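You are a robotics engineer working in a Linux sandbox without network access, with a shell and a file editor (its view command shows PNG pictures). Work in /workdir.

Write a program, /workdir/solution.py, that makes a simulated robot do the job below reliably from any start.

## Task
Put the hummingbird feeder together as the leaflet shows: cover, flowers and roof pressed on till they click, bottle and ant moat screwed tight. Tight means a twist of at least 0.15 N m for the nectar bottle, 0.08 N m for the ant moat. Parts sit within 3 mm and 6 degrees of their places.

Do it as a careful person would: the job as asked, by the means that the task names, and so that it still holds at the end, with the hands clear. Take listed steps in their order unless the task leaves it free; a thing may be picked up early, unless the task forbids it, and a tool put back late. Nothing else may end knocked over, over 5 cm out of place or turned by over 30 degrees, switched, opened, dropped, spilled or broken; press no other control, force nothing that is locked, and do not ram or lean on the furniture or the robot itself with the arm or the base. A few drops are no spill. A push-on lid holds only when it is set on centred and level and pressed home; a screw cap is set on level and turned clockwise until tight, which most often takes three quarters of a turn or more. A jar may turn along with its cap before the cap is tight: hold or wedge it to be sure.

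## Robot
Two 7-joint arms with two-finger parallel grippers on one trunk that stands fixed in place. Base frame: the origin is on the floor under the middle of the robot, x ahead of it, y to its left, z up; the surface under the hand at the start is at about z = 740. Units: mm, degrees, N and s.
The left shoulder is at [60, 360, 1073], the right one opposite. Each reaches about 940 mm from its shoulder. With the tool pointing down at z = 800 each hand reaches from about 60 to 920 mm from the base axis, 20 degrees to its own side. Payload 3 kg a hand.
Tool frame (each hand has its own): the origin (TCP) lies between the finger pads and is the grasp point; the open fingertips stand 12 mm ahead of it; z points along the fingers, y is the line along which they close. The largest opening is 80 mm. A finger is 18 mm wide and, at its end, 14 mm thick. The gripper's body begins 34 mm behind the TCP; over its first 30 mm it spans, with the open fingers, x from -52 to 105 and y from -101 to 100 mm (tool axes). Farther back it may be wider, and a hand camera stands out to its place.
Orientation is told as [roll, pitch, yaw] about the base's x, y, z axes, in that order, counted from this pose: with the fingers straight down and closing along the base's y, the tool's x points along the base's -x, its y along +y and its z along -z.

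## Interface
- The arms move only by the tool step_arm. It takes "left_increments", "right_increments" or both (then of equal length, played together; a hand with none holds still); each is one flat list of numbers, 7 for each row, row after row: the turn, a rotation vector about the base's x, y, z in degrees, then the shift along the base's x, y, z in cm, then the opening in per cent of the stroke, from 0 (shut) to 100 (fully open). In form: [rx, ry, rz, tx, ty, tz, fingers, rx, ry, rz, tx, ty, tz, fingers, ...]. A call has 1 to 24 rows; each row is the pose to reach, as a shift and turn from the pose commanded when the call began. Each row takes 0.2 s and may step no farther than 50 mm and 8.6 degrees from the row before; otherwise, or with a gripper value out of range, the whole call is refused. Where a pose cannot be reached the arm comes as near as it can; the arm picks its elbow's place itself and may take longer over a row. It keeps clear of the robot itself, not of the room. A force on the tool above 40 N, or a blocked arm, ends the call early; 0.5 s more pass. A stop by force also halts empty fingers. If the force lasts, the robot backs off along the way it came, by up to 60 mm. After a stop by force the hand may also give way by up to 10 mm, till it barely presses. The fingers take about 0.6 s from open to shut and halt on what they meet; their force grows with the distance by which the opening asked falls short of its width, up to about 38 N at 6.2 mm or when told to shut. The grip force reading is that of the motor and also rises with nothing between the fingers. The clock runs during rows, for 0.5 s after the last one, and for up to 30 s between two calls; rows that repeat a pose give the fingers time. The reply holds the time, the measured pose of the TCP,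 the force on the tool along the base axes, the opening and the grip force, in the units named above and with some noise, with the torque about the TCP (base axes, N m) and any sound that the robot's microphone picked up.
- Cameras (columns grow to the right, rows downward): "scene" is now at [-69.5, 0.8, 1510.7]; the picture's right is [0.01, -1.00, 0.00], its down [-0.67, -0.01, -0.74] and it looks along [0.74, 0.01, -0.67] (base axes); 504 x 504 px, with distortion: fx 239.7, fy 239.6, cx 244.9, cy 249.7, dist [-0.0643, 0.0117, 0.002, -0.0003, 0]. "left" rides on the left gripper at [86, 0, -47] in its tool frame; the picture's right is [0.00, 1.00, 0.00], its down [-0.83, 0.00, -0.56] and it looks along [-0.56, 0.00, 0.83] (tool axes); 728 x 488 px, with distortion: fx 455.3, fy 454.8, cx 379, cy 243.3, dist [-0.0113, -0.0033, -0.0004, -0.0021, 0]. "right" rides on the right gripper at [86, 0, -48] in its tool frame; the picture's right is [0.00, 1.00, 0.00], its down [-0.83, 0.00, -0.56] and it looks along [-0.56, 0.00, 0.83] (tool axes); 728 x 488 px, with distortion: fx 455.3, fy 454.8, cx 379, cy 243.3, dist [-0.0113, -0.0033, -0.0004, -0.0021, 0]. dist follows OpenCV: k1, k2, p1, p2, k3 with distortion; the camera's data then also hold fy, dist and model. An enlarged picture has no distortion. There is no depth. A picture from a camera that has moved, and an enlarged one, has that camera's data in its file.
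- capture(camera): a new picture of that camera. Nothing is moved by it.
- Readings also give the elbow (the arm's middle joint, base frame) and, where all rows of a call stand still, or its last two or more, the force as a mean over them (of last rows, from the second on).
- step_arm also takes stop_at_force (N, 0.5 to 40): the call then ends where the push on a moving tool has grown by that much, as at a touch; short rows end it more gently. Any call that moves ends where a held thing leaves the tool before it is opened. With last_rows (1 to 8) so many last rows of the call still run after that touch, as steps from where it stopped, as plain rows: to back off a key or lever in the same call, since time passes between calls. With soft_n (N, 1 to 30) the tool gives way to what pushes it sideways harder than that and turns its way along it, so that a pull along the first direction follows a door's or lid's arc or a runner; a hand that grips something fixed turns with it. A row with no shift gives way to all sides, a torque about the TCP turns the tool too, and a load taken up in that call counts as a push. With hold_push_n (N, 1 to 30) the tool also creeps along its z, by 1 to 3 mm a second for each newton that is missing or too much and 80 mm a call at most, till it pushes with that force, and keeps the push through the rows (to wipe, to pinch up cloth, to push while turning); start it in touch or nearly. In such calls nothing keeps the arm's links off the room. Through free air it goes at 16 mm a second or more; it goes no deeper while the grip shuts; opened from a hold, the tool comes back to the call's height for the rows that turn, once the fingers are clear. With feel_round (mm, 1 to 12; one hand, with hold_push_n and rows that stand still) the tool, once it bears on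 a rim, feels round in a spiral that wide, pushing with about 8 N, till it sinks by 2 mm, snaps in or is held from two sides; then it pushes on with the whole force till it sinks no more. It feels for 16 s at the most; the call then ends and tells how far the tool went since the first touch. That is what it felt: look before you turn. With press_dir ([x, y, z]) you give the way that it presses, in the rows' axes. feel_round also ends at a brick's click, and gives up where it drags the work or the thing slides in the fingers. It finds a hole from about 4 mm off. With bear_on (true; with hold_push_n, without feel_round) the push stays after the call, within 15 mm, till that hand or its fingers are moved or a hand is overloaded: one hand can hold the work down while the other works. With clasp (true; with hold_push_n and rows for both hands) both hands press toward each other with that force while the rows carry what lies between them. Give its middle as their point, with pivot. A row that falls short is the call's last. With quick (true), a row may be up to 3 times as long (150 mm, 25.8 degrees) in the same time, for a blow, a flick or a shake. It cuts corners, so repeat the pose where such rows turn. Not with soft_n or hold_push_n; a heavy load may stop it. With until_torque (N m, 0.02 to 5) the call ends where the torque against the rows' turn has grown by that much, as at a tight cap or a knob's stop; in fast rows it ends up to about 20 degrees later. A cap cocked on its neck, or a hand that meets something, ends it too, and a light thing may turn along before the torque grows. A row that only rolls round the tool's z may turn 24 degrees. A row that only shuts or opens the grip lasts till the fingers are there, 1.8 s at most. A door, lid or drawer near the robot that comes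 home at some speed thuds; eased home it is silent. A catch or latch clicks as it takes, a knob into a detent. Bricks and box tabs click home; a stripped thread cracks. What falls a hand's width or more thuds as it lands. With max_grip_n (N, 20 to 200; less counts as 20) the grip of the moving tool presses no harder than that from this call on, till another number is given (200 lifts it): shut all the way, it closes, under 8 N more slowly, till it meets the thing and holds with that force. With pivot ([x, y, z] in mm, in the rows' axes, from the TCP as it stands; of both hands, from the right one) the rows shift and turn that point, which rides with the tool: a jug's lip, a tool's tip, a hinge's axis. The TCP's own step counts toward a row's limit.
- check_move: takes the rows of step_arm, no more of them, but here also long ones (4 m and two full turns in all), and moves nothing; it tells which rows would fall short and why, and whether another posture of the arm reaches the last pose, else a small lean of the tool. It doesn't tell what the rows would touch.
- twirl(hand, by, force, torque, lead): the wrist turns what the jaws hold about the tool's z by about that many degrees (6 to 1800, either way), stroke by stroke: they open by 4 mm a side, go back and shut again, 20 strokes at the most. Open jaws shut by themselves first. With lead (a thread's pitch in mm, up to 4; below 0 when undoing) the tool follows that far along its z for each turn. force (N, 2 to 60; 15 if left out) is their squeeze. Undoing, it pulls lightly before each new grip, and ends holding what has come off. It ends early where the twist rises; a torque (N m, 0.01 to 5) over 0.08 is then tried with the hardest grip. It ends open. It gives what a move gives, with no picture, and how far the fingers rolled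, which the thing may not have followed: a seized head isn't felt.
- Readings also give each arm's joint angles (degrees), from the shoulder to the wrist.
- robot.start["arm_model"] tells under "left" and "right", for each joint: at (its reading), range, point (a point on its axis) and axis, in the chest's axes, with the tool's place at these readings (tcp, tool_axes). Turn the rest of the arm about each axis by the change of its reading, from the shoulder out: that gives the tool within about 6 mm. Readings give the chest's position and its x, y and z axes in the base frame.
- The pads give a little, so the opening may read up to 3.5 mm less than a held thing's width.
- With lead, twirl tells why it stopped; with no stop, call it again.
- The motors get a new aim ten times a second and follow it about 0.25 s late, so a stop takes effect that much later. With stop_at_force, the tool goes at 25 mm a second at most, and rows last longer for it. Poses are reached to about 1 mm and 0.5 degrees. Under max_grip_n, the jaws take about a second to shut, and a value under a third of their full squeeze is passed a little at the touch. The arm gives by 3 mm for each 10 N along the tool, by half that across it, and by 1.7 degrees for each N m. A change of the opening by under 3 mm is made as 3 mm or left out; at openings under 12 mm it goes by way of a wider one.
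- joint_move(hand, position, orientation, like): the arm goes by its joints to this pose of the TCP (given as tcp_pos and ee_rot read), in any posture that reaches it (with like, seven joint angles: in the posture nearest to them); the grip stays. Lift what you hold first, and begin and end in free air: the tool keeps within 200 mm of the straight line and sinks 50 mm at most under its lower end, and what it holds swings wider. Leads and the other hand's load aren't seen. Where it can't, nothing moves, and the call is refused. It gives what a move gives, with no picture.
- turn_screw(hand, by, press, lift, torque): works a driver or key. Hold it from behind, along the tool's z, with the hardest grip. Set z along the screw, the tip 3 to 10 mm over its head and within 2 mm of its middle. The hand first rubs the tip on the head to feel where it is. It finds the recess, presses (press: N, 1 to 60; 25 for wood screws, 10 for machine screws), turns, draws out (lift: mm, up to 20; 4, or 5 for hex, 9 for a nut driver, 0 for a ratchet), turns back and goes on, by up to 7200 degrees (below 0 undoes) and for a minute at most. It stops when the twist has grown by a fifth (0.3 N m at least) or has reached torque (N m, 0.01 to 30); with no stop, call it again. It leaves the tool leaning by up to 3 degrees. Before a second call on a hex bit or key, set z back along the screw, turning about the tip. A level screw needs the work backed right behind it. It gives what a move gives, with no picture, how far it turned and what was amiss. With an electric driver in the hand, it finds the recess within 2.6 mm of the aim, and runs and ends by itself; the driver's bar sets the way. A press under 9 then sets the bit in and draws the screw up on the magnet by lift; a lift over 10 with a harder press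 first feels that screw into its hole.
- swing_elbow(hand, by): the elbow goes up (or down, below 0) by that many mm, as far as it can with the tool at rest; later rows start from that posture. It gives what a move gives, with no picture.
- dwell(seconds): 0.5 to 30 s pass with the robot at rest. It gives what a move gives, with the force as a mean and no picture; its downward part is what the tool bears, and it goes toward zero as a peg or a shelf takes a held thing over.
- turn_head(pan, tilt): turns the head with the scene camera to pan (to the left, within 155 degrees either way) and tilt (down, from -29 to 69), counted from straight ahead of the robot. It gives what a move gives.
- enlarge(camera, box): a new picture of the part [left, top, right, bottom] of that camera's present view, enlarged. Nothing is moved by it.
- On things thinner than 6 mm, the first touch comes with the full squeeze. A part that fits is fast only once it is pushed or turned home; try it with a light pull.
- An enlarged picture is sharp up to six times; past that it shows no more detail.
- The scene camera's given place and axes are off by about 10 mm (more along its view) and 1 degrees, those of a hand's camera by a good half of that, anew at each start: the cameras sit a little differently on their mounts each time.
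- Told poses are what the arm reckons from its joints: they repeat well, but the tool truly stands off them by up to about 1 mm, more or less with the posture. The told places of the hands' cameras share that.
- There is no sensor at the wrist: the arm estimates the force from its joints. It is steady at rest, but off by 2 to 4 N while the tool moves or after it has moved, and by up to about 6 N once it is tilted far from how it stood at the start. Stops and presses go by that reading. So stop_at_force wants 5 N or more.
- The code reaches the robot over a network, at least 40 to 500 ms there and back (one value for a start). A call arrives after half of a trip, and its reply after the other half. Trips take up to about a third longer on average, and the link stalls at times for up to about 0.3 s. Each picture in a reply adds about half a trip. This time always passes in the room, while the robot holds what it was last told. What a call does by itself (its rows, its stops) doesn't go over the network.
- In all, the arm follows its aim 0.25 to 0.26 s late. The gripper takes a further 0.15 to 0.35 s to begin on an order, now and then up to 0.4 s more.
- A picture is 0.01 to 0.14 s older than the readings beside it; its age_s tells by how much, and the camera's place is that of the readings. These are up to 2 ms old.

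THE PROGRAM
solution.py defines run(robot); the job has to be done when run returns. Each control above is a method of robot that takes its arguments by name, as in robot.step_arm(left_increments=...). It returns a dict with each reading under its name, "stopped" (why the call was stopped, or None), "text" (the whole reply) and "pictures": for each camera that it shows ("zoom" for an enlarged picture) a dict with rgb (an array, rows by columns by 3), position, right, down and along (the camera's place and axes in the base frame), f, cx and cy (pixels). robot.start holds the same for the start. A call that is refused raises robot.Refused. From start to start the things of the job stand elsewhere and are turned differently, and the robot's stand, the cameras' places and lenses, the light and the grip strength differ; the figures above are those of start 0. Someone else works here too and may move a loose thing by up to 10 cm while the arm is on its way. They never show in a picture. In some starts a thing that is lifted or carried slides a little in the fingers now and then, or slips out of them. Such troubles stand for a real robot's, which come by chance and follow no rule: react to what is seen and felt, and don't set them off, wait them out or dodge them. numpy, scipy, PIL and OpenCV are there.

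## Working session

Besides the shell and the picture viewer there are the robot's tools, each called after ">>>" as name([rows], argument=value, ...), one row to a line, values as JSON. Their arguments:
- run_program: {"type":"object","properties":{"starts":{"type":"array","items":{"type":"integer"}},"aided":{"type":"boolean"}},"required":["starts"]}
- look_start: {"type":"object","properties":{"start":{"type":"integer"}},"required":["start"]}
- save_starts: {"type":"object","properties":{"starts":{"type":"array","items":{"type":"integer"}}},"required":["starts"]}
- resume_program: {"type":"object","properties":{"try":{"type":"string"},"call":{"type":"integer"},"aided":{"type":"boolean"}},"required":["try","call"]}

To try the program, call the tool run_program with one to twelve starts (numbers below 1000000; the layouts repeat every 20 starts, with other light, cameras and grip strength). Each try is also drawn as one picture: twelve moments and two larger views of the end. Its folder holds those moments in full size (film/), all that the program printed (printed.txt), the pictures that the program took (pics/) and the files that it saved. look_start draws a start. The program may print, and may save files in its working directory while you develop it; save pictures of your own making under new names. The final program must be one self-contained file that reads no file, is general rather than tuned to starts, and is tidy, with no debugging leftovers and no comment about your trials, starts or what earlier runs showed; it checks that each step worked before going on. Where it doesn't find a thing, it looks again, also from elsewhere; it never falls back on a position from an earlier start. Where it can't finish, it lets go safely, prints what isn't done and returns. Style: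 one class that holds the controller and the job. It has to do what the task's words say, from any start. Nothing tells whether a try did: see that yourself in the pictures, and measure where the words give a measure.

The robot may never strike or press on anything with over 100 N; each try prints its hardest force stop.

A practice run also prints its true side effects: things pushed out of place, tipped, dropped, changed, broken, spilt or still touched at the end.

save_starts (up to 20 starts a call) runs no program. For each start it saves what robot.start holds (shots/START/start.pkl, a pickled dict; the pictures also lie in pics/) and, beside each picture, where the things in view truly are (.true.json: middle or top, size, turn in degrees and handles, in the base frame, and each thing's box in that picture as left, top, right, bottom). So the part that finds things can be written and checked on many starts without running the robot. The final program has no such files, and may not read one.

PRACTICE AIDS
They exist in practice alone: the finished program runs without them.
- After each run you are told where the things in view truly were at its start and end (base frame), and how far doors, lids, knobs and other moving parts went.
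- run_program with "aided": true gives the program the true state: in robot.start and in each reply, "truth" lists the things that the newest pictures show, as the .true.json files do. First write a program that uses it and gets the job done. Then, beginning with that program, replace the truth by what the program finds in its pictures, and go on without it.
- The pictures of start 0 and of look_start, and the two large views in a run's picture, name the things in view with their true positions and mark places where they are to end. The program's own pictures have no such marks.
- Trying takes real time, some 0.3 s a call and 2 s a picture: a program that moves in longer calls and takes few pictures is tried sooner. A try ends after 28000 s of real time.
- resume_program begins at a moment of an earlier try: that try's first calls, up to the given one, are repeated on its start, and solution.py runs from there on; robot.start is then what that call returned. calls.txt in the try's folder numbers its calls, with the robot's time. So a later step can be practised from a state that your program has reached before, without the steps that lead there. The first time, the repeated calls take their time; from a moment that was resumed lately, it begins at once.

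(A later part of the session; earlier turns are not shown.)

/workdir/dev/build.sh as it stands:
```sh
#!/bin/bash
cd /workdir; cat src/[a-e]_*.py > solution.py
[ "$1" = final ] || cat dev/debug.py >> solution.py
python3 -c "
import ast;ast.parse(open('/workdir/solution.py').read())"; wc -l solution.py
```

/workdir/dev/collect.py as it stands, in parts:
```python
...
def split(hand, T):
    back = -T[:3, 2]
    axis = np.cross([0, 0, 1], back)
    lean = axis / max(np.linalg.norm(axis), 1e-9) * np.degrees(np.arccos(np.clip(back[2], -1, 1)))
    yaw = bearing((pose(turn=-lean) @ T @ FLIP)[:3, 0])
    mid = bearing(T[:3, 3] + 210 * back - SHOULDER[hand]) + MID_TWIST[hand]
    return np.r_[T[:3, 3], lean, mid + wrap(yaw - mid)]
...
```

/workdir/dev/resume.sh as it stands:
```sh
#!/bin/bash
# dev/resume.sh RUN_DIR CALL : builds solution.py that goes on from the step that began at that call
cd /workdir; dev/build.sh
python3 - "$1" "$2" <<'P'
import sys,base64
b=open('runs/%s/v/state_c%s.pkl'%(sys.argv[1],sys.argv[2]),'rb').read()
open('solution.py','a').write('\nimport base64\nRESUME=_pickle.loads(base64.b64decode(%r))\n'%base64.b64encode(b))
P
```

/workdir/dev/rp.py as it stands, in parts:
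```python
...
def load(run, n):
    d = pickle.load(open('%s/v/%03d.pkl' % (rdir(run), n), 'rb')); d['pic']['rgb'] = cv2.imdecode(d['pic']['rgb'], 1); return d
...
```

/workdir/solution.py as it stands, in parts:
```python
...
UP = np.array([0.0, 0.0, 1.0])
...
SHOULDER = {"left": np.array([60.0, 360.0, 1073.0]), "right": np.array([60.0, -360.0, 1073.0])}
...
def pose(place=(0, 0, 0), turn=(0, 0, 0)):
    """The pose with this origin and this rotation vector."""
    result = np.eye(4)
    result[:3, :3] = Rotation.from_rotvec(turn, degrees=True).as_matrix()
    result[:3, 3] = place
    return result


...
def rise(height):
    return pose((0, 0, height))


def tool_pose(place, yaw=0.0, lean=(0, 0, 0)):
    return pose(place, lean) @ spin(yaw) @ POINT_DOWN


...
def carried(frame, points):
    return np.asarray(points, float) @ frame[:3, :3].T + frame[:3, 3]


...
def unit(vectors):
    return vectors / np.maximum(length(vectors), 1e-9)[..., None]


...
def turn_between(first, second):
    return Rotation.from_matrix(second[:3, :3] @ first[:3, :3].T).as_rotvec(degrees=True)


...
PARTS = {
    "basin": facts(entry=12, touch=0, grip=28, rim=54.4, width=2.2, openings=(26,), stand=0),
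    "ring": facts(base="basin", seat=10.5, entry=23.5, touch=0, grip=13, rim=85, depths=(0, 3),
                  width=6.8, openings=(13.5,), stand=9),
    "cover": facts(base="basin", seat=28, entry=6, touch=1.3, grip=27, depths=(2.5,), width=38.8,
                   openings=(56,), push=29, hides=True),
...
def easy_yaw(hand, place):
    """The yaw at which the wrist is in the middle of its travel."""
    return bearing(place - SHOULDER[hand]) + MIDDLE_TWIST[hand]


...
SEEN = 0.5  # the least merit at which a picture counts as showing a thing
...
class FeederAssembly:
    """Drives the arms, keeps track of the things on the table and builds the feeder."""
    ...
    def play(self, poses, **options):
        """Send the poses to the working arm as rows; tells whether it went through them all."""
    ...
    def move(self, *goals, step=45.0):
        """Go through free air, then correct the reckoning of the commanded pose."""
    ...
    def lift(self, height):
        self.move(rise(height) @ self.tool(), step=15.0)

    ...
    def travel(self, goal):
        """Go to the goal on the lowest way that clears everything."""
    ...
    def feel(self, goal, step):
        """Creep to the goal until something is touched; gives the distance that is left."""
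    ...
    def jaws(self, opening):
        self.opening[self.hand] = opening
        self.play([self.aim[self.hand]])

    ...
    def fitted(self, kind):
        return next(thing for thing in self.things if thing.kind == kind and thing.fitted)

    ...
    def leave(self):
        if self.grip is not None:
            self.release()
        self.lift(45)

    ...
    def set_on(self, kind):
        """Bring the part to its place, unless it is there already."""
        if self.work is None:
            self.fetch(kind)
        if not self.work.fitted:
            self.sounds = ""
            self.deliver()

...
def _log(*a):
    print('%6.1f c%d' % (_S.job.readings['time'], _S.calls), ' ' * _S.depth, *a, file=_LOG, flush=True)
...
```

```bash
cd /workdir && grep -n "=====" runs/025_start0/log.txt; awk '/===== g bottle/,0' runs/025_start0/log.txt | cut -c1-230 | head -150
```

```text
1:   0.0 c0  ===== stand_basin basin
70: 132.8 c47  ===== lay_in ring
91: 169.2 c64  ===== press_on cover
112: 207.1 c84  ===== plug_in flower
138: 251.0 c108  ===== plug_in flower
158: 280.2 c125  ===== plug_in flower
183: 323.4 c149  ===== plug_in flower
210: 368.4 c173  ===== plug_in flower
236: 411.4 c197  ===== lay_in washer
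258: 443.5 c215  ===== g bottle
320: 612.2 c283  ===== press_on roof
384: 709.5 c341  ===== g moat
444: 864.4 c406  ===== withdraw
 443.5 c215  ===== g bottle
 443.5 c215     plan right bottle [ 765.2 -174.6  743.4] T0.0 y0 m0.61 ERR [-6.8  0.4 -0.6] trueT0 y-96 cost9.5 open74 slant0 pitch0 gz113.0 tw-6
 452.1 c218     LOOK 53 right [ 764.9 -174.2  966.3] tw-5 sl0 j7 -24.7 cpu151
 452.1 c218     observe True bottle [ 771.2 -175.7  744.9] T0.0 y-0 m0.73 ERR [-0.8 -0.7  0.9] trueT0 y-96
 452.1 c218     observe True leaflet [928.6 113.4 740. ] T0.0 y9 m0.82
 452.1 c218     observe True flower tray [ 715.9 -134.2  740.4] T0.0 y-6 m0.76
 452.1 c218     plan right bottle [ 771.2 -175.7  744.9] T0.0 y-0 m0.73 ERR [-0.8 -0.7  0.9] trueT0 y-96 cost6.5 open74 slant0 pitch0 gz113.0 tw-6
 454.9 c220     LOOK 54 right [ 771.3 -176.5  892.9] tw-5 sl0 j7 -24.0 cpu152
 454.9 c220     observe True bottle [ 771.2 -176.2  744.6] T0.0 y-0 m0.70 ERR [-0.8 -1.2  0.6] trueT0 y-96
 454.9 c220     plan right bottle [ 771.2 -176.   744.7] T0.0 y-1 m0.70 ERR [-0.8 -1.   0.7] trueT0 y-96 cost6.6 open74 slant0 pitch0 gz113.0 tw-6
 459.5 c222     ARM right {'stop_at_force': 7} [771.1, -175.9, 858.1] [0.0, 0.0, 53.7] F [1.0, 0.6, 0.4] M [0.05, 0.13, -0.05] w 74.1 []
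 461.2 c223     ARM right {} [771.1, -176.0, 858.0] [0.0, 0.0, 53.3] F [1.9, -0.8, 2.3] M [0.1, 0.21, -0.01] w 55.4 []
 462.9 c224      INHAND bottle true [-2.2  0.  50.2] believed [-0.1  0.  49.3] tilt 0 slant0 z887
 469.4 c227      LOOK 55 right [455.3 122.1 962.2] tw130 sl0 j7 -143.5 cpu153
 469.4 c227      held True m0.52 bottle [455.4 121.3 850.2] T0.5 y171 m0.70 ERR [1.4 0.8 2.2] trueT0 y76 change [0.2 0.4 1.3] [ 0.3 -0.1 -0.4]
 469.4 c227      feeder True cover [455. 122. 768.] T0.0 y4 m0.87 ERR [ 1. -0. -0.] trueT0 y-50 merit 0.71
 476.1 c230     ARM right {'stop_at_force': 7} [455.6, 122.2, 910.6] [0.2, -0.1, -133.7] F [0.9, 1.7, -0.2] M [-0.04, 0.02, 0.01] w 55.3 ['stopped in row 10 (right hand): touch']
 477.7 c231     ARM right {'stop_at_force': 7} [454.9, 122.2, 910.4] [0.1, 0.1, -133.6] F [1.1, 0.8, 0.3] M [-0.17, 0.03, 0.06] w 55.3 ['stopped in row 5 (right hand): touch']
 477.7 c231    delivered bottle [454.9 121.8 798.4] T0.2 y172 m0.70 ERR [0.9 1.1 2.4] trueT0 y77 over seat [-0.1 -0.2 11.4]
 482.6 c232    ARM right {'hold_push_n': 10} [455.0, 121.7, 908.9] [0.1, 0.3, 83.6] F [-0.6, -0.6, 7.2] M [0.13, 0.32, 0.04] w 55.3 []
 485.8 c233    ARM right {'hold_push_n': 10} [456.5, 122.1, 908.0] [0.1, 0.4, -25.5] F [3.0, 1.1, 7.9] M [-0.06, -0.07, -0.05] w 55.3 []
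 488.0 c235    ARM right {} [454.8, 121.2, 908.2] [0.0, 0.6, -25.5] F [2.8, 0.3, 1.2] M [-0.12, 0.22, -0.03] w 74.3 []
 497.6 c239    LOOK 56 right [455.4 122.3 971.3] tw126 sl0 j7 -144.2 cpu154
 497.6 c239    feeder True cover [456.6 120.5 768. ] T0.0 y5 m0.87 ERR [ 0.6  0.5 -0. ] trueT0 y-49 merit 0.68
 497.6 c239     feeder True cover [456.6 120.5 768. ] T0.0 y5 m0.87 ERR [ 0.6  0.5 -0. ] trueT0 y-49 merit 0.69
 497.6 c239     measure True [0.5 0.4 8. ] bottle [457.1 120.9 795. ] T0.2 y5 m0.52 ERR [1.1 1.2 1. ] trueT0 y-174
 504.3 c241    ARM right {'stop_at_force': 7} [457.4, 120.6, 907.7] [-0.3, 0.2, -138.3] F [0.2, -0.7, 1.3] M [0.13, 0.07, 0.09] w 74.3 []
 506.3 c242    ARM right {} [457.4, 121.1, 907.9] [0.0, -0.1, -138.3] F [1.6, -1.4, 0.2] M [0.1, 0.21, 0.08] w 55.2 []
 511.1 c243    ARM right {'hold_push_n': 28} [457.3, 122.2, 906.2] [-0.1, 0.0, 79.0] F [-3.1, -6.6, 29.8] M [-0.15, 0.48, 0.03] w 55.2 []
 514.4 c244    ARM right {'hold_push_n': 28} [457.6, 124.5, 904.9] [0.0, -0.7, -30.1] F [-0.3, 1.5, 23.8] M [-0.45, 0.3, 0.09] w 55.2 ['heard: pop']
 517.0 c246    ARM right {} [457.2, 122.0, 906.7] [0.3, -0.3, -30.4] F [1.5, -0.4, 0.5] M [0.12, 0.15, 0.04] w 74.2 []
 526.9 c250    LOOK 57 right [456.7 121.2 968.2] tw126 sl0 j7 -150.0 cpu157
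 526.9 c250    feeder True cover [458.2 123.4 768. ] T0.0 y4 m0.87 ERR [ 0.2  0.4 -1. ] trueT0 y-50 merit 0.61
 526.9 c250     feeder True cover [458.2 123.4 768. ] T0.0 y4 m0.87 ERR [ 0.2  0.4 -1. ] trueT0 y-50 merit 0.67
 526.9 c250     measure True [0.4 0.3 6.5] bottle [458.6 123.7 793.5] T0.2 y4 m0.52 ERR [0.7 0.9 0.5] trueT0 y-66
 533.7 c252    ARM right {'stop_at_force': 7} [459.4, 123.5, 906.7] [0.0, 0.3, -138.6] F [0.4, 0.3, 2.5] M [0.01, 0.0, 0.15] w 74.2 []
 535.4 c253    ARM right {} [458.9, 123.2, 906.9] [-0.1, 0.1, -138.5] F [0.7, -1.4, 4.4] M [0.25, 0.08, 0.08] w 55.9 []
 540.2 c254    ARM right {'hold_push_n': 28} [459.8, 124.6, 904.1] [0.0, 0.1, 78.7] F [-5.9, -5.0, 27.6] M [-0.05, 0.14, -0.02] w 55.9 []
 543.4 c255    ARM right {'hold_push_n': 28} [459.5, 125.3, 903.2] [-0.1, -0.5, -30.6] F [-2.0, -0.6, 26.7] M [-0.33, 0.2, 0.11] w 55.9 []
 545.6 c257    ARM right {} [459.1, 123.6, 902.2] [-0.2, -0.1, -30.5] F [-0.2, 0.0, -1.3] M [0.05, 0.07, 0.12] w 73.8 []
 555.5 c261    LOOK 58 right [458.7 123.9 966.3] tw126 sl1 j7 -155.1 cpu159
 555.5 c261    feeder True cover [459.7 123.8 768. ] T0.0 y5 m0.87 ERR [ 0.7 -0.2 -0. ] trueT0 y-49 merit 0.66
 555.5 c261     feeder True cover [459.7 123.8 768. ] T0.0 y5 m0.87 ERR [ 0.7 -0.2 -0. ] trueT0 y-49 merit 0.69
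 555.5 c261     measure True [0.4 0.4 3.6] bottle [460.2 124.2 790.6] T0.1 y5 m0.51 ERR [1.2 0.4 0.6] trueT0 y42
 562.0 c263    ARM right {'stop_at_force': 7} [460.4, 124.4, 903.1] [-0.2, 0.0, -138.6] F [-0.5, 0.6, 1.1] M [0.05, -0.03, 0.08] w 73.8 []
 563.8 c264    ARM right {} [460.3, 124.6, 903.0] [-0.1, 0.1, -138.6] F [-0.6, 0.6, 1.1] M [0.04, -0.03, 0.09] w 56.0 []
 568.6 c265    ARM right {'hold_push_n': 28} [460.6, 125.7, 901.6] [-0.1, 0.0, 78.8] F [-5.7, -6.0, 25.5] M [0.06, 0.14, -0.06] w 56.0 ['heard: snap']
 571.8 c266    ARM right {'hold_push_n': 28} [460.8, 127.7, 900.3] [0.1, -0.5, -30.2] F [-4.0, -1.5, 27.2] M [-0.41, 0.13, 0.12] w 56.0 []
 573.8 c268    ARM right {} [459.8, 124.0, 898.8] [0.0, 0.3, -30.5] F [0.2, 0.2, 1.5] M [0.08, -0.02, 0.04] w 74.1 []
 583.7 c272    LOOK 59 right [460.9 123.6 963.6] tw126 sl0 j7 -159.1 cpu162
 583.7 c272    feeder True cover [460.9 125.6 768. ] T0.0 y5 m0.87 ERR [0.9 0.6 0. ] trueT0 y-49 merit 0.66
 583.7 c272     feeder True cover [460.8 125.6 768. ] T0.0 y5 m0.87 ERR [0.8 0.6 0. ] trueT0 y-49 merit 0.69
 583.7 c272     measure True [0.3 0.2 1.4] bottle [461.2 125.8 788.4] T0.2 y5 m0.51 ERR [1.2 1.  0.4] trueT0 y150
 590.3 c274    ARM right {'stop_at_force': 7} [461.1, 125.8, 901.4] [0.2, 0.2, -138.9] F [1.7, -0.3, 1.4] M [0.1, 0.19, 0.03] w 74.1 []
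 592.1 c275    ARM right {} [461.1, 125.9, 901.4] [0.2, 0.2, -138.9] F [1.2, -1.3, 0.3] M [0.38, 0.16, 0.06] w 55.9 []
 596.9 c276    ARM right {'hold_push_n': 28} [462.5, 127.7, 899.5] [-0.1, -0.3, 78.7] F [-2.7, -5.2, 26.3] M [0.05, 0.25, 0.06] w 55.9 []
 600.1 c277    ARM right {'hold_push_n': 28} [464.6, 128.0, 897.3] [0.4, -0.6, -30.0] F [2.1, -0.1, 27.7] M [-0.56, 0.15, 0.42] w 55.9 []
 602.3 c279    ARM right {} [460.7, 125.9, 895.5] [0.1, 0.0, -30.6] F [0.5, 0.2, -0.7] M [0.08, 0.0, 0.03] w 73.9 []
 612.2 c283    LOOK 60 right [461.5 125.2 961.1] tw126 sl0 j7 -161.9 cpu164
 612.2 c283    feeder True cover [463.9 125.7 768.1] T0.0 y37 m0.87 ERR [-0.1 -0.3  0.1] trueT0 y-89 merit 0.71
 612.2 c283     feeder True cover [463.9 125.7 768.1] T0.0 y37 m0.87 ERR [-0.1 -0.3  0.1] trueT0 y-89 merit 0.76
 612.2 c283     measure True [0.7 0.7 0.5] bottle [464.6 126.5 787.6] T0.0 y37 m0.54 ERR [0.5 0.5 0.6] trueT0 y-101
 612.2 c283  ===== press_on roof
 612.2 c283    plan left roof [784.5 388.5 746. ] T0.0 y-0 m0.82 ERR [ 0.5 -0.5  0. ] trueT0 y-78 cost11.5 open44 slant0 pitch0 gz33.5 tw7
 625.7 c287    LOOK 61 left [784.6 388.  889.1] tw7 sl0 j7 -44.3 cpu167
 625.7 c287    observe True roof [784.5 389.7 746.4] T0.0 y-0 m0.81 ERR [0.5 0.7 0.4] trueT0 y-78
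 625.7 c287    observe True perch tray [711.6 476.7 740.2] T0.0 y11 m0.58
 625.7 c287    plan left roof [784.5 389.7 746.4] T0.0 y-0 m0.81 ERR [0.5 0.7 0.4] trueT0 y-78 cost8.5 open44 slant0 pitch0 gz33.5 tw7
 627.9 c289    LOOK 62 left [784.8 389.5 815.1] tw6 sl0 j7 -45.8 cpu168
 627.9 c289    observe True roof [784.5 389.7 746.4] T0.0 y-0 m0.83 ERR [0.5 0.7 0.4] trueT0 y-78
 627.9 c289    plan left roof [784.5 389.7 746.4] T0.0 y-0 m0.83 ERR [0.5 0.7 0.4] trueT0 y-78 cost8.5 open44 slant0 pitch0 gz33.5 tw7
 632.2 c291    ARM left {'stop_at_force': 7} [784.3, 389.7, 779.7] [-0.1, -0.1, -36.1] F [-1.4, 0.6, 1.1] M [0.01, -0.19, 0.06] w 44.0 []
 633.5 c292    ARM left {} [784.3, 389.6, 779.7] [-0.1, -0.1, -36.1] F [-1.4, 0.8, 1.2] M [-0.03, -0.19, 0.07] w 24.8 []
 635.1 c293     INHAND roof true [-0.  -0.9 10.2] believed [-0.1  0.  10.3] tilt 0 slant0 z810
 638.3 c295     LOOK 63 left [463.9 126.6 993.9] tw-2 sl0 j7 -47.0 cpu168
 638.3 c295     held True m0.87 roof [464.1 126.7 960.5] T0.3 y-41 m0.83 ERR [ 1.  -0.4  0.5] trueT0 y-119 change [ 0.   0.1 -0.1] [-0.1 -0.1  0.1]
 638.3 c295     feeder False bottle [464.6 126.5 787.6] T0.0 y37 m0.70 ERR [0.6 0.4 0.6] trueT0 y-101 merit 0.47
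 640.5 c297     LOOK 64 left [ 448.9  193.  1111.2] tw-9 sl0 j7 -51.6 cpu168
 640.5 c297     feeder True bottle [463.5 125.9 787.6] T0.0 y37 m0.70 ERR [-0.4 -0.1  0.6] trueT0 y-101 merit 0.58
 642.7 c299     LOOK 65 left [463.6 125.4 994.4] tw-2 sl0 j7 -46.8 cpu169
 642.7 c299     held True m0.90 roof [463.7 125.4 961. ] T0.1 y-41 m0.83 ERR [ 0.7 -0.6  0. ] trueT0 y-119 change [0. 0. 0.] [-0.1 -0.   0.1]
 642.7 c299     feeder False bottle [463.5 125.9 787.6] T0.0 y37 m0.70 ERR [-0.4 -0.1  0.6] trueT0 y-101 merit 0.46
 644.9 c301     LOOK 66 left [ 448.8  192.9 1111.3] tw-9 sl0 j7 -52.1 cpu169
 644.9 c301     feeder True bottle [463.6 126.  787.6] T0.0 y37 m0.70 ERR [-0.4  0.   0.6] trueT0 y-101 merit 0.58
 647.1 c303     LOOK 67 left [463.7 125.9 993.6] tw-2 sl0 j7 -47.0 cpu169
 647.1 c303     held True m0.88 roof [463.8 125.9 960.2] T0.2 y-41 m0.83 ERR [ 0.8 -0.1  0.2] trueT0 y-119 change [ 0.  0. -0.] [-0.1 -0.  -0. ]
 647.1 c303     feeder False bottle [463.6 126.  787.6] T0.0 y37 m0.70 ERR [-0.4  0.   0.6] trueT0 y-101 merit 0.46
 649.3 c305     LOOK 68 left [ 448.   192.7 1112. ] tw-9 sl0 j7 -52.2 cpu169
 649.3 c305     feeder True bottle [463.5 125.9 787.6] T0.0 y37 m0.70 ERR [-0.5 -0.1  0.6] trueT0 y-101 merit 0.58
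 651.5 c307     LOOK 69 left [462.9 125.7 993.4] tw-2 sl0 j7 -46.7 cpu170
 651.5 c307     held True m0.88 roof [463.2 125.8 960. ] T0.3 y-41 m0.83 ERR [ 0.1 -0.2  0. ] trueT0 y-119 change [0. 0. 0.] [-0.  -0.   0.1]
 651.5 c307     feeder False bottle [463.5 125.9 787.6] T0.0 y37 m0.70 ERR [-0.5 -0.1  0.6] trueT0 y-101 merit 0.46
 653.8 c309     LOOK 70 left [ 447.7  191.9 1111.6] tw-9 sl0 j7 -51.4 cpu170
 653.8 c309     feeder True bottle [463.2 126.2 787.6] T0.0 y37 m0.70 ERR [-0.8  0.2  0.6] trueT0 y-101 merit 0.58
 653.8 c309      site [ 430. -110.  740.]
 661.6 c311      ARM left {'stop_at_force': 7} [430.3, -110.4, 773.8] [0.0, 0.0, -96.7] F [-0.9, 1.6, 4.5] M [0.1, -0.1, 0.19] w 24.8 []
 662.8 c312      ARM left {} [430.3, -109.3, 771.8] [0.0, 0.0, -96.7] F [-1.1, -0.4, 0.7] M [0.21, -0.2, 0.22] w 34.9 []
 664.6 c313      FORGET roof [ 430.5 -110.4  740.4] T0.2 y-61 m0.83 ERR [ 0.5 -0.4  0.4] trueT0 y-139
 664.6 c313     RAISE hover RuntimeError('the roof needs another grip')
 675.2 c318     LOOK 71 right [ 402.  -160.5  980.1] tw-15 sl0 j7 -40.5 cpu172
 675.2 c318     new roof [ 429.4 -110.2  740.6] T0.3 y-0 m0.88 ERR [-0.6 -0.3  0.6] trueT0 y-139
 675.2 c318    plan right roof [ 429.4 -110.2  740.6] T0.3 y-0 m0.88 ERR [-0.6 -0.3  0.6] trueT0 y-139 cost4.0 open44 slant0 pitch0 gz33.5 tw-7
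 678.6 c320    LOOK 72 right [ 429.6 -110.6  883.8] tw-7 sl0 j7 -36.3 cpu173
 678.6 c320    observe True roof [ 429.6 -110.8  740.3] T0.0 y-0 m0.92 ERR [-0.4 -0.8  0.3] trueT0 y-139
 678.6 c320    plan right roof [ 429.6 -110.8  740.3] T0.0 y-0 m0.92 ERR [-0.4 -0.8  0.3] trueT0 y-139 cost3.8 open44 slant0 pitch0 gz33.5 tw-7
 680.8 c322    LOOK 73 right [ 429.9 -110.7  808.7] tw-7 sl0 j7 -22.4 cpu174
 680.8 c322    observe True roof [ 429.7 -111.5  740.1] T0.0 y-0 m0.90 ERR [-0.3 -1.5  0.1] trueT0 y-139
 680.8 c322    plan right roof [ 429.6 -111.1  740.2] T0.0 y1 m0.90 ERR [-0.4 -1.1  0.2] trueT0 y-139 cost3.8 open44 slant0 pitch0 gz33.5 tw-6
 685.3 c324    ARM right {'stop_at_force': 7} [429.6, -110.9, 774.0] [-0.2, 0.1, 72.4] F [0.9, -0.4, 0.0] M [0.08, 0.15, 0.04] w 44.0 []
 686.5 c325    ARM right {} [429.6, -110.9, 774.1] [-0.2, 0.1, 72.4] F [0.7, -0.5, 0.1] M [0.05, 0.13, 0.02] w 24.6 []
 688.1 c326     INHAND roof true [-0.9 -0.  11.1] believed [ 0.2  0.  10.9] tilt 0 slant0 z804
 691.2 c328     LOOK 74 right [462.5 126.7 994.7] tw1 sl0 j7 -34.9 cpu175
 691.2 c328     held True m0.88 roof [462.5 126.6 960.6] T0.3 y25 m0.90 ERR [ 0.6 -1.5 -0.4] trueT0 y-114 change [ 0.1  0.1 -0.2] [ 0.3 -0.1 -0. ]
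 691.2 c328     feeder False bottle [463.2 126.2 787.6] T0.0 y37 m0.70 ERR [-0.8  0.2  0.6] trueT0 y-101 merit 0.49
 693.4 c330     LOOK 75 right [ 471.4   57.8 1111.3] tw6 sl0 j7 -47.7 cpu175
 693.4 c330     feeder True bottle [463.4 124.7 787.6] T0.0 y37 m0.70 ERR [-0.6 -1.3  0.6] trueT0 y-101 merit 0.52
 695.4 c332     LOOK 76 right [463.5 125.5 994.7] tw2 sl1 j7 -35.2 cpu175
 695.4 c332     held True m0.87 roof [463.7 125.3 960.6] T0.3 y25 m0.90 ERR [-0.3 -0.8 -0.4] trueT0 y-114 change [0.1 0.1 0. ] [ 0.2 -0.1 -0.2]
 695.4 c332     feeder True bottle [463.6 124.3 787.6] T0.0 y37 m0.70 ERR [-0.4 -1.7  0.6] trueT0 y-101 merit 0.50
 701.0 c335    ARM right {'stop_at_force': 7} [463.4, 124.6, 940.0] [-0.3, 0.3, 97.1] F [1.3, -0.5, 2.7] M [0.23, 0.13, 0.1] w 24.6 []
 701.0 c335   delivered roof [463.6 124.5 905.9] T0.3 y25 m0.90 ERR [ 0.6 -1.6 -0.1] trueT0 y-114 over seat [-0.1  0.2  0.4]
 704.0 c336    ARM right {'hold_push_n': 29} [464.7, 125.9, 937.8] [-0.6, 0.1, 97.0] F [-3.2, -6.9, 30.4] M [0.13, 0.1, 0.01] w 24.9 ['heard: snap, pop']
 706.3 c338   ARM right {} [462.6, 123.9, 937.9] [-0.4, 0.4, 97.1] F [2.1, 0.4, -0.9] M [0.01, 0.21, 0.04] w 34.9 []
 709.5 c341    LOOK 77 right [ 462.5  133.6 1056.7] tw1 sl0 j7 -36.4 cpu175
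 709.5 c341    feeder True roof [462.7 123.9 905.6] T0.3 y25 m0.90 ERR [-0.3 -1.2  0.6] trueT0 y-113 merit 0.82
 709.5 c341    measure True [-0.2  0.4 -0.8] roof [462.6 124.  904.8] T0.4 y37 m0.86 ERR [-0.3 -1.1 -0.2] trueT0 y-113
 709.5 c341  ===== g moat
 709.5 c341     plan right moat [ 705.1 -238.7  744. ] T0.0 y-0 m0.80 ERR [ 0.1 -0.7  0. ] trueT0 y-96 cost6.4 open66 slant0 pitch0 gz36.0 tw34
 713.5 c343     LOOK 78 right [ 705.2 -239.3  889.5] tw34 sl0 j7 -67.4 cpu176
 713.5 c343     observe True moat [ 705.1 -238.7  743.9] T0.0 y-0 m0.83 ERR [ 0.1 -0.7 -0.1] trueT0 y-96
 713.5 c343     observe True flower tray [ 716.  -135.4  740.5] T0.0 y-6 m0.75
 713.5 c343     plan right moat [ 705.1 -238.7  743.9] T0.0 y-0 m0.83 ERR [ 0.1 -0.7 -0.1] trueT0 y-96 cost6.3 open66 slant0 pitch0 gz36.0 tw34
 716.0 c345     LOOK 79 right [ 705.4 -238.4  814.6] tw34 sl0 j7 -65.2 cpu176
 716.0 c345     observe True moat [ 705.3 -239.2  743.8] T0.0 y0 m0.81 ERR [ 0.3 -1.2 -0.2] trueT0 y-96
 716.0 c345     plan right moat [ 705.2 -239.   743.9] T0.0 y0 m0.81 ERR [ 0.2 -1.  -0.1] trueT0 y-96 cost6.3 open66 slant0 pitch0 gz36.0 tw35
 720.7 c347     ARM right {'stop_at_force': 7} [705.6, -238.4, 780.7] [-0.1, -0.1, 90.3] F [0.9, 0.0, 0.0] M [0.08, 0.07, 0.09] w 65.8 []
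 722.5 c348     ARM right {} [705.5, -238.5, 780.6] [-0.1, -0.1, 90.3] F [0.8, 0.0, 0.1] M [0.09, 0.06, 0.08] w 48.9 []
 724.1 c349      INHAND moat true [-1.1 -0.3  5.5] believed [ 0.5 -0.   5.7] tilt 0 slant0 z812
 728.5 c351      LOOK 80 right [ 462.   123.7 1033.8] tw128 sl0 j7 -153.9 cpu177
 728.5 c351      held True m0.78 moat [462.4 123.9 997. ] T0.3 y133 m0.81 ERR [0.3 1.  0. ] trueT0 y37 change [ 0.   0.2 -0.1] [ 0.2  0.  -0.1]
 728.5 c351      feeder True roof [463.3 125.2 905.6] T0.0 y37 m0.90 ERR [0.3 0.2 0.6] trueT0 y-113 merit 0.83
 734.1 c354     ARM right {'stop_at_force': 7} [463.5, 125.2, 978.7] [-0.2, 0.3, -136.3] F [2.1, -0.9, 4.7] M [-0.02, 0.23, 0.07] w 48.9 []
 734.1 c354    delivered moat [463.8 125.7 941.9] T0.2 y134 m0.81 ERR [ 0.8  0.6 -0.1] trueT0 y37 over seat [0.5 0.5 2.4]
 738.9 c355    ARM right {'hold_push_n': 10} [463.1, 125.7, 978.3] [-0.2, 0.3, 80.9] F [2.2, -4.0, 11.9] M [-0.01, 0.4, 0.08] w 48.9 []
 742.2 c356    ARM right {'hold_push_n': 10} [463.2, 125.7, 977.7] [-0.1, 0.1, -28.2] F [-0.5, -1.1, 8.2] M [0.16, 0.11, 0.04] w 48.9 []
 744.5 c358    ARM right {} [463.1, 125.2, 976.7] [-0.1, 0.1, -28.2] F [1.4, 1.2, 0.2] M [0.0, 0.14, 0.12] w 65.9 []
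 754.3 c362    LOOK 81 right [ 464.6  125.7 1038. ] tw126 sl0 j7 -157.4 cpu178
 754.3 c362    feeder True cover [463.7 125.7 768. ] T0.0 y38 m0.87 ERR [-0.3 -0.3  0. ] trueT0 y-88 merit 0.74
 754.3 c362     feeder True roof [464.  126.1 905.6] T0.0 y38 m0.90 ERR [0.  0.1 0.6] trueT0 y-114 merit 0.91
 754.3 c362     measure True [-0.1 -0.1  1.9] moat [463.9 126.  941.5] T0.5 y38 m0.81 ERR [0.  0.3 0.5] trueT0 y145
```

```bash
cd /workdir && for s in 0 11 17 2 10; do echo "## $s"; awk '/===== g bottle/,0' runs/025_start$s/log.txt | grep -E "heard|hold_push|=====|RAISE" | cut -c1-190 | sed 's/ARM //; s/hold_push_n/hp/' | grep -E "heard|=====|RAISE|: 29"; done
```

```text
## 0
 443.5 c215  ===== g bottle
 514.4 c244    right {'hp': 28} [457.6, 124.5, 904.9] [0.0, -0.7, -30.1] F [-0.3, 1.5, 23.8] M [-0.45, 0.3, 0.09] w 55.2 ['heard: pop']
 568.6 c265    right {'hp': 28} [460.6, 125.7, 901.6] [-0.1, 0.0, 78.8] F [-5.7, -6.0, 25.5] M [0.06, 0.14, -0.06] w 56.0 ['heard: snap']
 612.2 c283  ===== press_on roof
 664.6 c313     RAISE hover RuntimeError('the roof needs another grip')
 704.0 c336    right {'hp': 29} [464.7, 125.9, 937.8] [-0.6, 0.1, 97.0] F [-3.2, -6.9, 30.4] M [0.13, 0.1, 0.01] w 24.9 ['heard: snap, pop']
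 709.5 c341  ===== g moat
 864.4 c406  ===== withdraw
## 11
 455.7 c212  ===== g bottle
 549.1 c251    right {'hp': 28} [455.9, 62.0, 904.2] [-0.1, -0.2, 75.3] F [-4.8, -3.9, 28.1] M [-0.28, 0.09, 0.01] w 55.6 ['heard: pop']
 576.9 c262    right {'hp': 28} [456.2, 62.8, 901.1] [-0.1, -0.3, 75.4] F [-2.1, -2.3, 29.6] M [-0.15, 0.32, -0.04] w 56.0 ['heard: snap']
 620.9 c280  ===== press_on roof
 655.5 c296    left {'hp': 29} [455.9, 60.8, 936.8] [0.3, 0.2, -83.1] F [-7.4, 1.7, 27.8] M [0.06, 0.16, -0.02] w 24.6 ['heard: snap, pop']
 660.8 c301  ===== g moat
 815.4 c367  ===== withdraw
## 17
 448.4 c210  ===== g bottle
 516.4 c238    right {'hp': 28} [436.0, 170.8, 906.2] [-0.1, 0.0, 82.9] F [-6.1, -4.4, 28.7] M [-0.48, 0.11, -0.02] w 55.2 ['heard: pop']
 574.5 c260    right {'hp': 28} [440.6, 174.8, 902.0] [-0.1, 0.0, 82.6] F [-3.9, -6.1, 27.1] M [-0.27, 0.4, -0.15] w 56.0 ['heard: snap']
 619.1 c278  ===== press_on roof
 655.4 c294    left {'hp': 29} [443.9, 175.5, 937.4] [0.3, 0.1, -73.2] F [-4.2, 0.8, 26.6] M [-0.12, 0.05, -0.02] w 24.6 ['heard: snap']
 661.0 c299  ===== g moat
 823.5 c366  ===== withdraw
## 2
 442.3 c208  ===== g bottle
 602.6 c274  ===== press_on roof
 620.3 c283      RAISE move RuntimeError('the arm was stopped on its way')
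 640.1 c292     RAISE plan_pick RuntimeError('there is no way to take hold of the roof')
 643.7 c293     RAISE plan_pick RuntimeError('there is no way to take hold of the roof')
 646.8 c294     RAISE plan_pick RuntimeError('there is no way to take hold of the roof')
 650.0 c295     RAISE plan_pick RuntimeError('there is no way to take hold of the roof')
 653.1 c296     RAISE plan_pick RuntimeError('there is no way to take hold of the roof')
 656.3 c297     RAISE plan_pick RuntimeError('there is no way to take hold of the roof')
 656.3 c297  ===== withdraw
## 10
 568.8 c245  ===== g bottle
 648.5 c288       right {} [456.0, -250.5, 910.7] [-0.3, -0.5, 91.2] F [1.6, -1.9, 2.6] M [0.18, 0.14, 0.04] w 54.8 ['heard: pop', 'stopped in row 20 (right hand): the force on the tool 
 648.5 c288       RAISE move RuntimeError('the arm was stopped on its way')
 675.0 c299      RAISE hover RuntimeError('the feeder is not to be seen')
 698.4 c309      RAISE hover RuntimeError('the feeder is not to be seen')
 722.1 c319      RAISE hover RuntimeError('the feeder is not to be seen')
 745.6 c329      RAISE hover RuntimeError('the feeder is not to be seen')
 768.9 c339      RAISE hover RuntimeError('the feeder is not to be seen')
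 792.4 c349      RAISE hover RuntimeError('the feeder is not to be seen')
 792.4 c349  ===== withdraw
```

```bash
cd /workdir && python3 - <<'E'
import pickle,glob
for s in (0,11,17,2):
    print('##',s)
    for f in sorted(glob.glob('runs/025_start%d/v/[0-9]*.pkl'%s))[-42:]:
        d=pickle.load(open(f,'rb')); t={o['name']:o for o in d['truth']}
        row=[]
        for n in ('feeder basin','feeder cover','nectar bottle','copper roof','ant moat'):
            o=t.get(n)
            row.append('%s z%d y%d t%d'%(n.split()[1][:3],o['centre'][2],o['yaw'],o['tilt']) if o else '-')
        r=' | '.join(row)
        if r!=globals().get('last') and 'feeder cover' in t and 'nectar bottle' in t and t['nectar bottle']['centre'][2]>840: print(f[-7:-4],r)
        last=r
E
```

```text
## 0
055 bas z757 y58 t0 | cov z786 y-50 t0 | bot z912 y76 t0 | roo z769 y-78 t0 | moa z775 y-96 t0
056 bas z757 y58 t0 | cov z786 y-49 t0 | bot z858 y-174 t0 | roo z769 y-78 t0 | moa z775 y-96 t0
057 bas z757 y56 t0 | cov z787 y-50 t0 | bot z857 y-66 t0 | roo z769 y-78 t0 | moa z775 y-96 t0
058 bas z757 y56 t0 | cov z786 y-49 t0 | bot z854 y42 t0 | roo z769 y-78 t0 | moa z775 y-96 t0
059 bas z757 y57 t0 | cov z786 y-49 t0 | bot z852 y150 t0 | roo z769 y-78 t0 | moa z775 y-96 t0
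060 bas z757 y19 t0 | cov z786 y-89 t0 | bot z851 y-101 t0 | roo z769 y-78 t0 | moa z775 y-96 t0
063 bas z757 y19 t0 | cov z786 y-89 t0 | bot z851 y-101 t0 | roo z983 y-119 t0 | moa z775 y-96 t0
064 bas z757 y19 t0 | cov z786 y-89 t0 | bot z851 y-101 t0 | roo z1100 y-119 t0 | moa z775 y-96 t0
065 bas z757 y19 t0 | cov z786 y-89 t0 | bot z851 y-101 t0 | roo z984 y-119 t0 | moa z775 y-96 t0
066 bas z757 y19 t0 | cov z786 y-89 t0 | bot z851 y-101 t0 | roo z1100 y-119 t0 | moa z775 y-96 t0
067 bas z757 y19 t0 | cov z786 y-89 t0 | bot z851 y-101 t0 | roo z983 y-119 t0 | moa z775 y-96 t0
068 bas z757 y19 t0 | cov z786 y-89 t0 | bot z851 y-101 t0 | roo z1101 y-119 t0 | moa z775 y-96 t0
069 bas z757 y19 t0 | cov z786 y-89 t0 | bot z851 y-101 t0 | roo z983 y-119 t0 | moa z775 y-96 t0
070 bas z757 y19 t0 | cov z786 y-89 t0 | bot z851 y-101 t0 | roo z1101 y-119 t0 | moa z775 y-96 t0
071 bas z757 y19 t0 | cov z786 y-89 t0 | bot z851 y-101 t0 | roo z763 y-139 t0 | moa z775 y-96 t0
074 bas z757 y19 t0 | cov z786 y-89 t0 | bot z851 y-101 t0 | roo z984 y-114 t0 | moa z775 y-96 t0
075 bas z757 y19 t0 | cov z786 y-89 t0 | bot z851 y-101 t0 | roo z1100 y-115 t0 | moa z775 y-96 t0
076 bas z757 y19 t0 | cov z786 y-89 t0 | bot z851 y-101 t0 | roo z984 y-114 t0 | moa z775 y-96 t0
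077 bas z757 y19 t0 | cov z786 y-88 t0 | bot z851 y-101 t0 | roo z928 y-113 t0 | moa z775 y-96 t0
080 bas z757 y19 t0 | cov z786 y-88 t0 | bot z851 y-101 t0 | roo z928 y-113 t0 | moa z1028 y37 t0
081 bas z757 y19 t0 | cov z786 y-88 t0 | bot z851 y-101 t0 | roo z928 y-114 t0 | moa z972 y145 t0
082 bas z757 y19 t0 | cov z786 y-89 t0 | bot z851 y-101 t0 | roo z928 y-114 t0 | moa z971 y-107 t0
083 bas z757 y18 t0 | cov z786 y-89 t0 | bot z851 y-101 t0 | roo z928 y-114 t0 | moa z971 y1 t0
084 bas z757 y17 t0 | cov z786 y-90 t0 | bot z851 y-102 t0 | roo z928 y-115 t0 | moa z970 y109 t0
085 bas z757 y-146 t0 | cov z786 y102 t0 | bot z851 y90 t0 | roo z928 y66 t0 | moa z970 y-143 t0
## 11
055 bas z757 y-51 t0 | cov z786 y-104 t0 | bot z913 y52 t0 | roo z769 y-106 t0 | moa z775 y-96 t0
056 bas z757 y-50 t0 | cov z786 y-103 t0 | bot z858 y161 t0 | roo z769 y-106 t0 | moa z775 y-96 t0
057 bas z757 y-48 t0 | cov z786 y-100 t0 | bot z856 y-90 t0 | roo z769 y-106 t0 | moa z775 y-96 t0
058 bas z757 y-47 t0 | cov z786 y-99 t0 | bot z854 y19 t0 | roo z769 y-106 t0 | moa z775 y-96 t0
059 bas z757 y-47 t0 | cov z786 y-98 t0 | bot z852 y127 t0 | roo z769 y-106 t0 | moa z775 y-96 t0
060 bas z757 y-95 t0 | cov z786 y-148 t0 | bot z851 y-123 t0 | roo z769 y-106 t0 | moa z775 y-96 t0
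063 bas z757 y-95 t0 | cov z786 y-148 t0 | bot z851 y-123 t0 | roo z984 y-153 t0 | moa z775 y-96 t0
064 bas z757 y-95 t0 | cov z787 y-148 t0 | bot z852 y-123 t0 | roo z929 y-153 t0 | moa z775 y-96 t0
067 bas z757 y-95 t0 | cov z787 y-148 t0 | bot z852 y-123 t0 | roo z929 y-153 t0 | moa z1027 y55 t0
068 bas z757 y-95 t0 | cov z787 y-150 t0 | bot z852 y-125 t0 | roo z929 y-155 t0 | moa z973 y168 t0
069 bas z757 y-95 t0 | cov z787 y-152 t0 | bot z852 y-126 t0 | roo z929 y-156 t0 | moa z973 y-83 t0
070 bas z757 y-95 t0 | cov z787 y-153 t0 | bot z852 y-128 t0 | roo z929 y-158 t0 | moa z972 y25 t0
071 bas z757 y-95 t0 | cov z787 y-155 t0 | bot z852 y-129 t0 | roo z929 y-160 t0 | moa z971 y133 t0
072 bas z757 y-95 t0 | cov z787 y39 t0 | bot z852 y65 t0 | roo z929 y28 t0 | moa z971 y-119 t0
## 17
055 bas z757 y86 t0 | cov z786 y-43 t0 | bot z912 y81 t0 | roo z769 y-98 t0 | moa z775 y-90 t0
056 bas z757 y91 t0 | cov z786 y-38 t0 | bot z858 y-170 t0 | roo z769 y-98 t0 | moa z775 y-90 t0
057 bas z757 y89 t0 | cov z786 y-38 t0 | bot z856 y-62 t0 | roo z769 y-98 t0 | moa z775 y-90 t0
058 bas z757 y88 t0 | cov z787 y-40 t0 | bot z855 y46 t0 | roo z769 y-98 t0 | moa z775 y-90 t0
059 bas z757 y89 t0 | cov z786 y-39 t0 | bot z852 y155 t0 | roo z769 y-98 t0 | moa z775 y-90 t0
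060 bas z757 y45 t0 | cov z786 y-85 t0 | bot z851 y-97 t0 | roo z769 y-98 t0 | moa z775 y-90 t0
063 bas z757 y45 t0 | cov z786 y-85 t0 | bot z851 y-97 t0 | roo z984 y-117 t0 | moa z775 y-90 t0
064 bas z757 y45 t0 | cov z786 y-85 t0 | bot z851 y-97 t0 | roo z928 y-117 t0 | moa z775 y-90 t0
067 bas z757 y45 t0 | cov z786 y-85 t0 | bot z851 y-97 t0 | roo z928 y-117 t0 | moa z1027 y89 t0
068 bas z757 y45 t0 | cov z786 y-85 t0 | bot z851 y-97 t0 | roo z928 y-117 t0 | moa z972 y-163 t0
069 bas z757 y45 t0 | cov z786 y-85 t0 | bot z851 y-97 t0 | roo z928 y-117 t0 | moa z972 y-55 t0
070 bas z757 y45 t0 | cov z786 y-85 t0 | bot z851 y-97 t0 | roo z928 y-117 t0 | moa z971 y53 t0
071 bas z757 y45 t0 | cov z786 y-86 t0 | bot z851 y-97 t0 | roo z928 y-117 t0 | moa z970 y161 t0
072 bas z757 y-122 t0 | cov z786 y107 t0 | bot z851 y96 t0 | roo z928 y63 t0 | moa z970 y-91 t0
## 2
054 bas z757 y38 t0 | cov z786 y-100 t0 | bot z913 y67 t0 | roo z769 y-89 t0 | moa z775 y-88 t0
055 bas z757 y36 t0 | cov z786 y-101 t0 | bot z858 y175 t0 | roo z769 y-89 t0 | moa z775 y-88 t0
056 bas z757 y36 t0 | cov z786 y-101 t0 | bot z856 y-77 t0 | roo z769 y-89 t0 | moa z775 y-88 t0
057 bas z757 y36 t0 | cov z786 y-101 t0 | bot z854 y31 t0 | roo z769 y-89 t0 | moa z775 y-88 t0
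058 bas z757 y36 t0 | cov z786 y-102 t0 | bot z852 y138 t0 | roo z769 y-89 t0 | moa z775 y-88 t0
059 bas z757 y-3 t0 | cov z786 y-142 t0 | bot z851 y-114 t0 | roo z769 y-89 t0 | moa z775 y-88 t0
062 bas z757 y-3 t0 | cov z786 y-142 t0 | bot z851 y-114 t0 | roo z771 y-117 t15 | moa z775 y-88 t0
```

```bash
cd /workdir && for s in 0 11 17 2; do echo "## $s"; awk '/===== g bottle/,0' runs/025_start$s/log.txt | grep -E "hold_push_n': (28|12|10)" | awk 'NR%2==0' | sed -E 's/.*hold_push_n.: ([0-9]+).*F (\[[^]]*\]) M (\[[^]]*\]).*/\1 \2 \3/' | tr '\n' ';'; echo; done
cat > dev/x1.py <<'E'

def _x(self):
    P = lambda *a: print(*a, flush=True)
    def rd(tag):
        r = _S.reply; h = self.hand
        _log(tag, 'd', (self.tool() - rest)[:3, 3].round(1), 'rot', turn_between(rest, self.tool()).round(2).tolist(), 'F', r[h + '_wrist_force'], 'M', r[h + '_moment'], 'aim', (self.aim[h] - rest)[:3, 3], turn_between(rest, self.aim[h]).round(2).tolist(), r.get('heard'), r['stopped'])
    self.work = work = self.fitted('bottle'); part = PARTS['bottle']
    place = carried(work.pose, 113 * UP)
    tool = tool_pose(place, easy_yaw(self.hand, place) + 30)
    self.travel(rise(45) @ tool); self.feel(tool, 5); self.jaws(0.0)
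    rest = self.tool(); aim0 = self.aim[self.hand]; rd('rest')
    def go(N, shift, turn):
        p = aim0[:3, 3]
        g = pose(p + shift - 0.52 * N * UP, turn) @ pose(-p) @ aim0
        a = self.aim[self.hand]
        self.play([pose((g - a)[:3, 3] / 2) @ a, g, g, g])
    for N in (5, 10, 15, 0):
        go(N, 0 * UP, 0 * UP); rd('plain %d' % N)
    shift, turn = 0 * UP, 0 * UP
    for N in (5, 10, 15, 20, 25, 30, 30, 30):
        go(N, shift, turn); rd('fb %d' % N)
        shift = shift - 1.3 * (self.tool() - rest)[:3, 3] * [1, 1, 0]
        turn = turn - 1.0 * turn_between(rest, self.tool()) * [1, 1, 0]
    out = unit((place - SHOULDER[self.hand]) * [1, 1, 0])
    self.sounds = ''
    for k in range(1, 12):
        go(30, shift + k * 0.8 * out, turn); rd('side %d' % k)
        if 'pop' in self.sounds: break
    go(15, shift / 2, turn / 2); rd('half'); go(0, 0 * UP, 0 * UP); rd('zero')
    self.jaws(74); self.lift(10); self.move(tool); self.jaws(0.0)
    rest = self.tool(); aim0 = self.aim[self.hand]; rd('rest'); self.sounds = ''
    for N in range(4, 34, 3):
        go(N, shift * N / 30, turn * N / 30); rd('ff %d' % N)
        if 'snap' in self.sounds: break
    go(0, 0 * UP, 0 * UP); rd('zero')
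    self.jaws(74); self.lift(60); self.work = None
    global SEEN; SEEN = 0.42
    self.set_on('roof')
    rest = self.tool(); aim0 = self.aim[self.hand]; rd('rest'); self.sounds = ''
    shift, turn = 0 * UP, 0 * UP
    for N in range(3, 34, 3):
        go(N, shift, turn); rd('roof %d' % N)
        shift = shift - 1.3 * (self.tool() - rest)[:3, 3] * [1, 1, 0]
        turn = turn - 1.0 * turn_between(rest, self.tool()) * [1, 1, 0]
    go(15, shift / 2, turn / 2); rd('half'); go(0, 0 * UP, 0 * UP); rd('zero')
    self.leave()
FeederAssembly.run = _x
E
dev/resume.sh 025_start0 283; cat dev/x1.py >> solution.py; sed -n 283,285p runs/025_start0/calls.txt | cut -c1-150
```

```text
## 0
10 [3.0, 1.1, 7.9] [-0.06, -0.07, -0.05];28 [-0.3, 1.5, 23.8] [-0.45, 0.3, 0.09];28 [-2.0, -0.6, 26.7] [-0.33, 0.2, 0.11];28 [-4.0, -1.5, 27.2] [-0.41, 0.13, 0.12];28 [2.1, -0.1, 27.7] [-0.56, 0.15, 0.42];10 [-0.5, -1.1, 8.2] [0.16, 0.11, 0.04];12 [-0.8, -0.9, 11.0] [-0.03, 0.23, 0.03];12 [-0.7, -1.5, 12.8] [-0.06, 0.08, 0.01];12 [-1.8, -0.2, 13.0] [-0.21, 0.29, 0.04];12 [0.5, -3.0, 11.5] [0.26, -0.15, 0.3];
## 11
10 [1.3, 3.4, 6.0] [-0.22, -0.12, -0.11];28 [-3.3, -1.4, 27.4] [-0.41, 0.01, 0.07];28 [-1.3, -2.0, 28.0] [-0.43, -0.08, -0.1];28 [-0.7, 0.5, 26.5] [-0.55, 0.19, -0.08];28 [1.3, -0.1, 29.7] [-0.37, -0.08, 0.21];10 [0.7, 1.3, 8.2] [-0.23, 0.26, -0.09];12 [1.1, 0.3, 12.9] [-0.34, 0.11, -0.04];12 [0.2, -1.1, 12.5] [-0.06, 0.16, -0.04];12 [-0.7, -0.6, 10.0] [-0.6, 0.13, -0.07];12 [0.0, -1.0, 10.4] [-0.08, 0.09, -0.04];
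## 17
10 [-0.1, 2.4, 6.7] [-0.11, 0.0, -0.03];28 [-4.4, 0.9, 28.3] [-0.5, 0.12, -0.05];28 [-6.4, 2.2, 27.7] [-0.5, -0.07, 0.04];28 [-5.4, -3.5, 26.8] [-0.63, -0.05, -0.06];28 [-0.2, -3.0, 28.6] [-0.4, 0.02, 0.53];10 [-2.8, 0.1, 9.0] [-0.12, -0.08, -0.06];12 [-0.9, -1.0, 11.1] [-0.16, -0.12, -0.02];12 [-2.6, -1.7, 11.2] [-0.07, 0.21, 0.07];12 [-2.2, -0.9, 10.9] [-0.08, -0.2, 0.13];12 [2.0, -0.3, 10.3] [0.17, -0.17, 0.14];
## 2
10 [1.3, -2.4, 7.8] [0.0, 0.23, -0.01];28 [-3.9, 1.6, 26.6] [0.01, 0.44, 0.01];28 [-3.6, -0.3, 24.6] [-0.08, 0.17, 0.02];28 [-2.2, -0.5, 29.0] [0.07, 0.22, 0.09];28 [0.6, 1.3, 25.8] [0.01, -0.08, 0.26];
1532 solution.py
283 612.3 s enlarge
284 619.7 s step_arm
285 622.1 s step_arm
```

>>> resume_program(try="runs/025_start0", call=283, aided=true)

```text
start 0: the program crashed; ended at 691 s after 48 calls; force stops 0; side effects: none; picture: runs/026_start0/film.png
truly, at the start (base frame, mm): feeder basin middle [689.0, 187.0, 757.0], turned -169.0 degrees; perch ring middle [701.0, 520.0, 757.0], turned -78.0 degrees; neck washer middle [662.0, 364.0, 754.0], turned -78.0 degrees; feeder cover middle [769.0, -64.0, 762.0], turned -96.0 degrees; feeder flower middle [647.0, -13.0, 759.0], turned -96.0 degrees; feeder flower middle [659.0, -88.0, 756.0], turned 50.0 degrees; feeder flower middle [518.0, -128.0, 752.0], turned -80.0 degrees; feeder flower middle [471.0, -43.0, 752.0], turned -101.0 degrees; feeder flower middle [623.0, -236.0, 759.0], turned -4.0 degrees; nectar bottle middle [772.0, -175.0, 808.0], turned -96.0 degrees; copper roof middle [784.0, 389.0, 769.0], turned -78.0 degrees; ant moat middle [705.0, -238.0, 775.0], turned -96.0 degrees; perch tray middle [710.0, 476.0, 748.0], turned -78.0 degrees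; flower tray middle [716.0, -133.0, 751.0], turned -96.0 degrees
truly, at the end (base frame, mm): feeder basin middle [465.0, 126.0, 757.0], turned 17.0 degrees; perch ring middle [465.0, 126.0, 756.0], turned -172.0 degrees; neck washer middle [465.0, 125.0, 785.0], turned 167.0 degrees; feeder cover middle [465.0, 126.0, 786.0], turned -91.0 degrees; feeder flower middle [453.0, 164.0, 788.0], turned -91.0 degrees; feeder flower middle [453.0, 88.0, 788.0], turned 17.0 degrees; feeder flower middle [498.0, 102.0, 788.0], turned -168.0 degrees; feeder flower middle [425.0, 126.0, 788.0], turned -98.0 degrees; nectar bottle middle [465.0, 126.0, 851.0], turned -102.0 degrees; copper roof middle [784.0, 389.0, 769.0], turned -78.0 degrees; ant moat middle [705.0, -238.0, 775.0], turned -96.0 degrees; perch tray middle [710.0, 476.0, 748.0], turned -78.0 degrees; feeder leaflet middle [1022.0, 117.0, 873.0], turned -81.0 degrees
Traceback (most recent call last):
  File "solution.py", line 1531, in run
    j.run()
    ~~~~~^^
  File "solution.py", line 1573, in _x
    self.set_on('roof')
    ~~~~~~~~~~~^^^^^^^^
  File "solution.py", line 1299, in set_on
    self.fetch(kind)
    ~~~~~~~~~~^^^^^^
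  File "solution.py", line 1485, in g
    try: r = f(self, *a, **k)
             ~^^^^^^^^^^^^^^^
  File "solution.py", line 1118, in fetch
    views.append(self.look())
                 ~~~~~~~~~^^
  File "solution.py", line 1476, in _look2
    _pickle.dump(dict(pic={**pic, 'rgb': cv2.imencode('.png', pic['rgb'])[1]}, tool=self.tool(), width=self.readings[self.hand + '_grip_width'], truth=_S.truth, state=_state(self)), open('v/%03d.pkl' % _S.n, 'wb'))
                                                                                                                                                                       ~~~~~~^^^^^^
  File "solution.py", line 1449, in _state
    return dict(things=[cp(t) for t in j.things], leads=[cp(t) for t in j.leads], **{k: _pickle.loads(_pickle.dumps(v)) for k, v in vars(j).items() if k not in ('robot', 'readings', 'things', 'work', 'leads')})
                                                                                                      ~~~~~~~~~~~~~^^^
AttributeError: Can't get local object 'run.<locals>.co'
```

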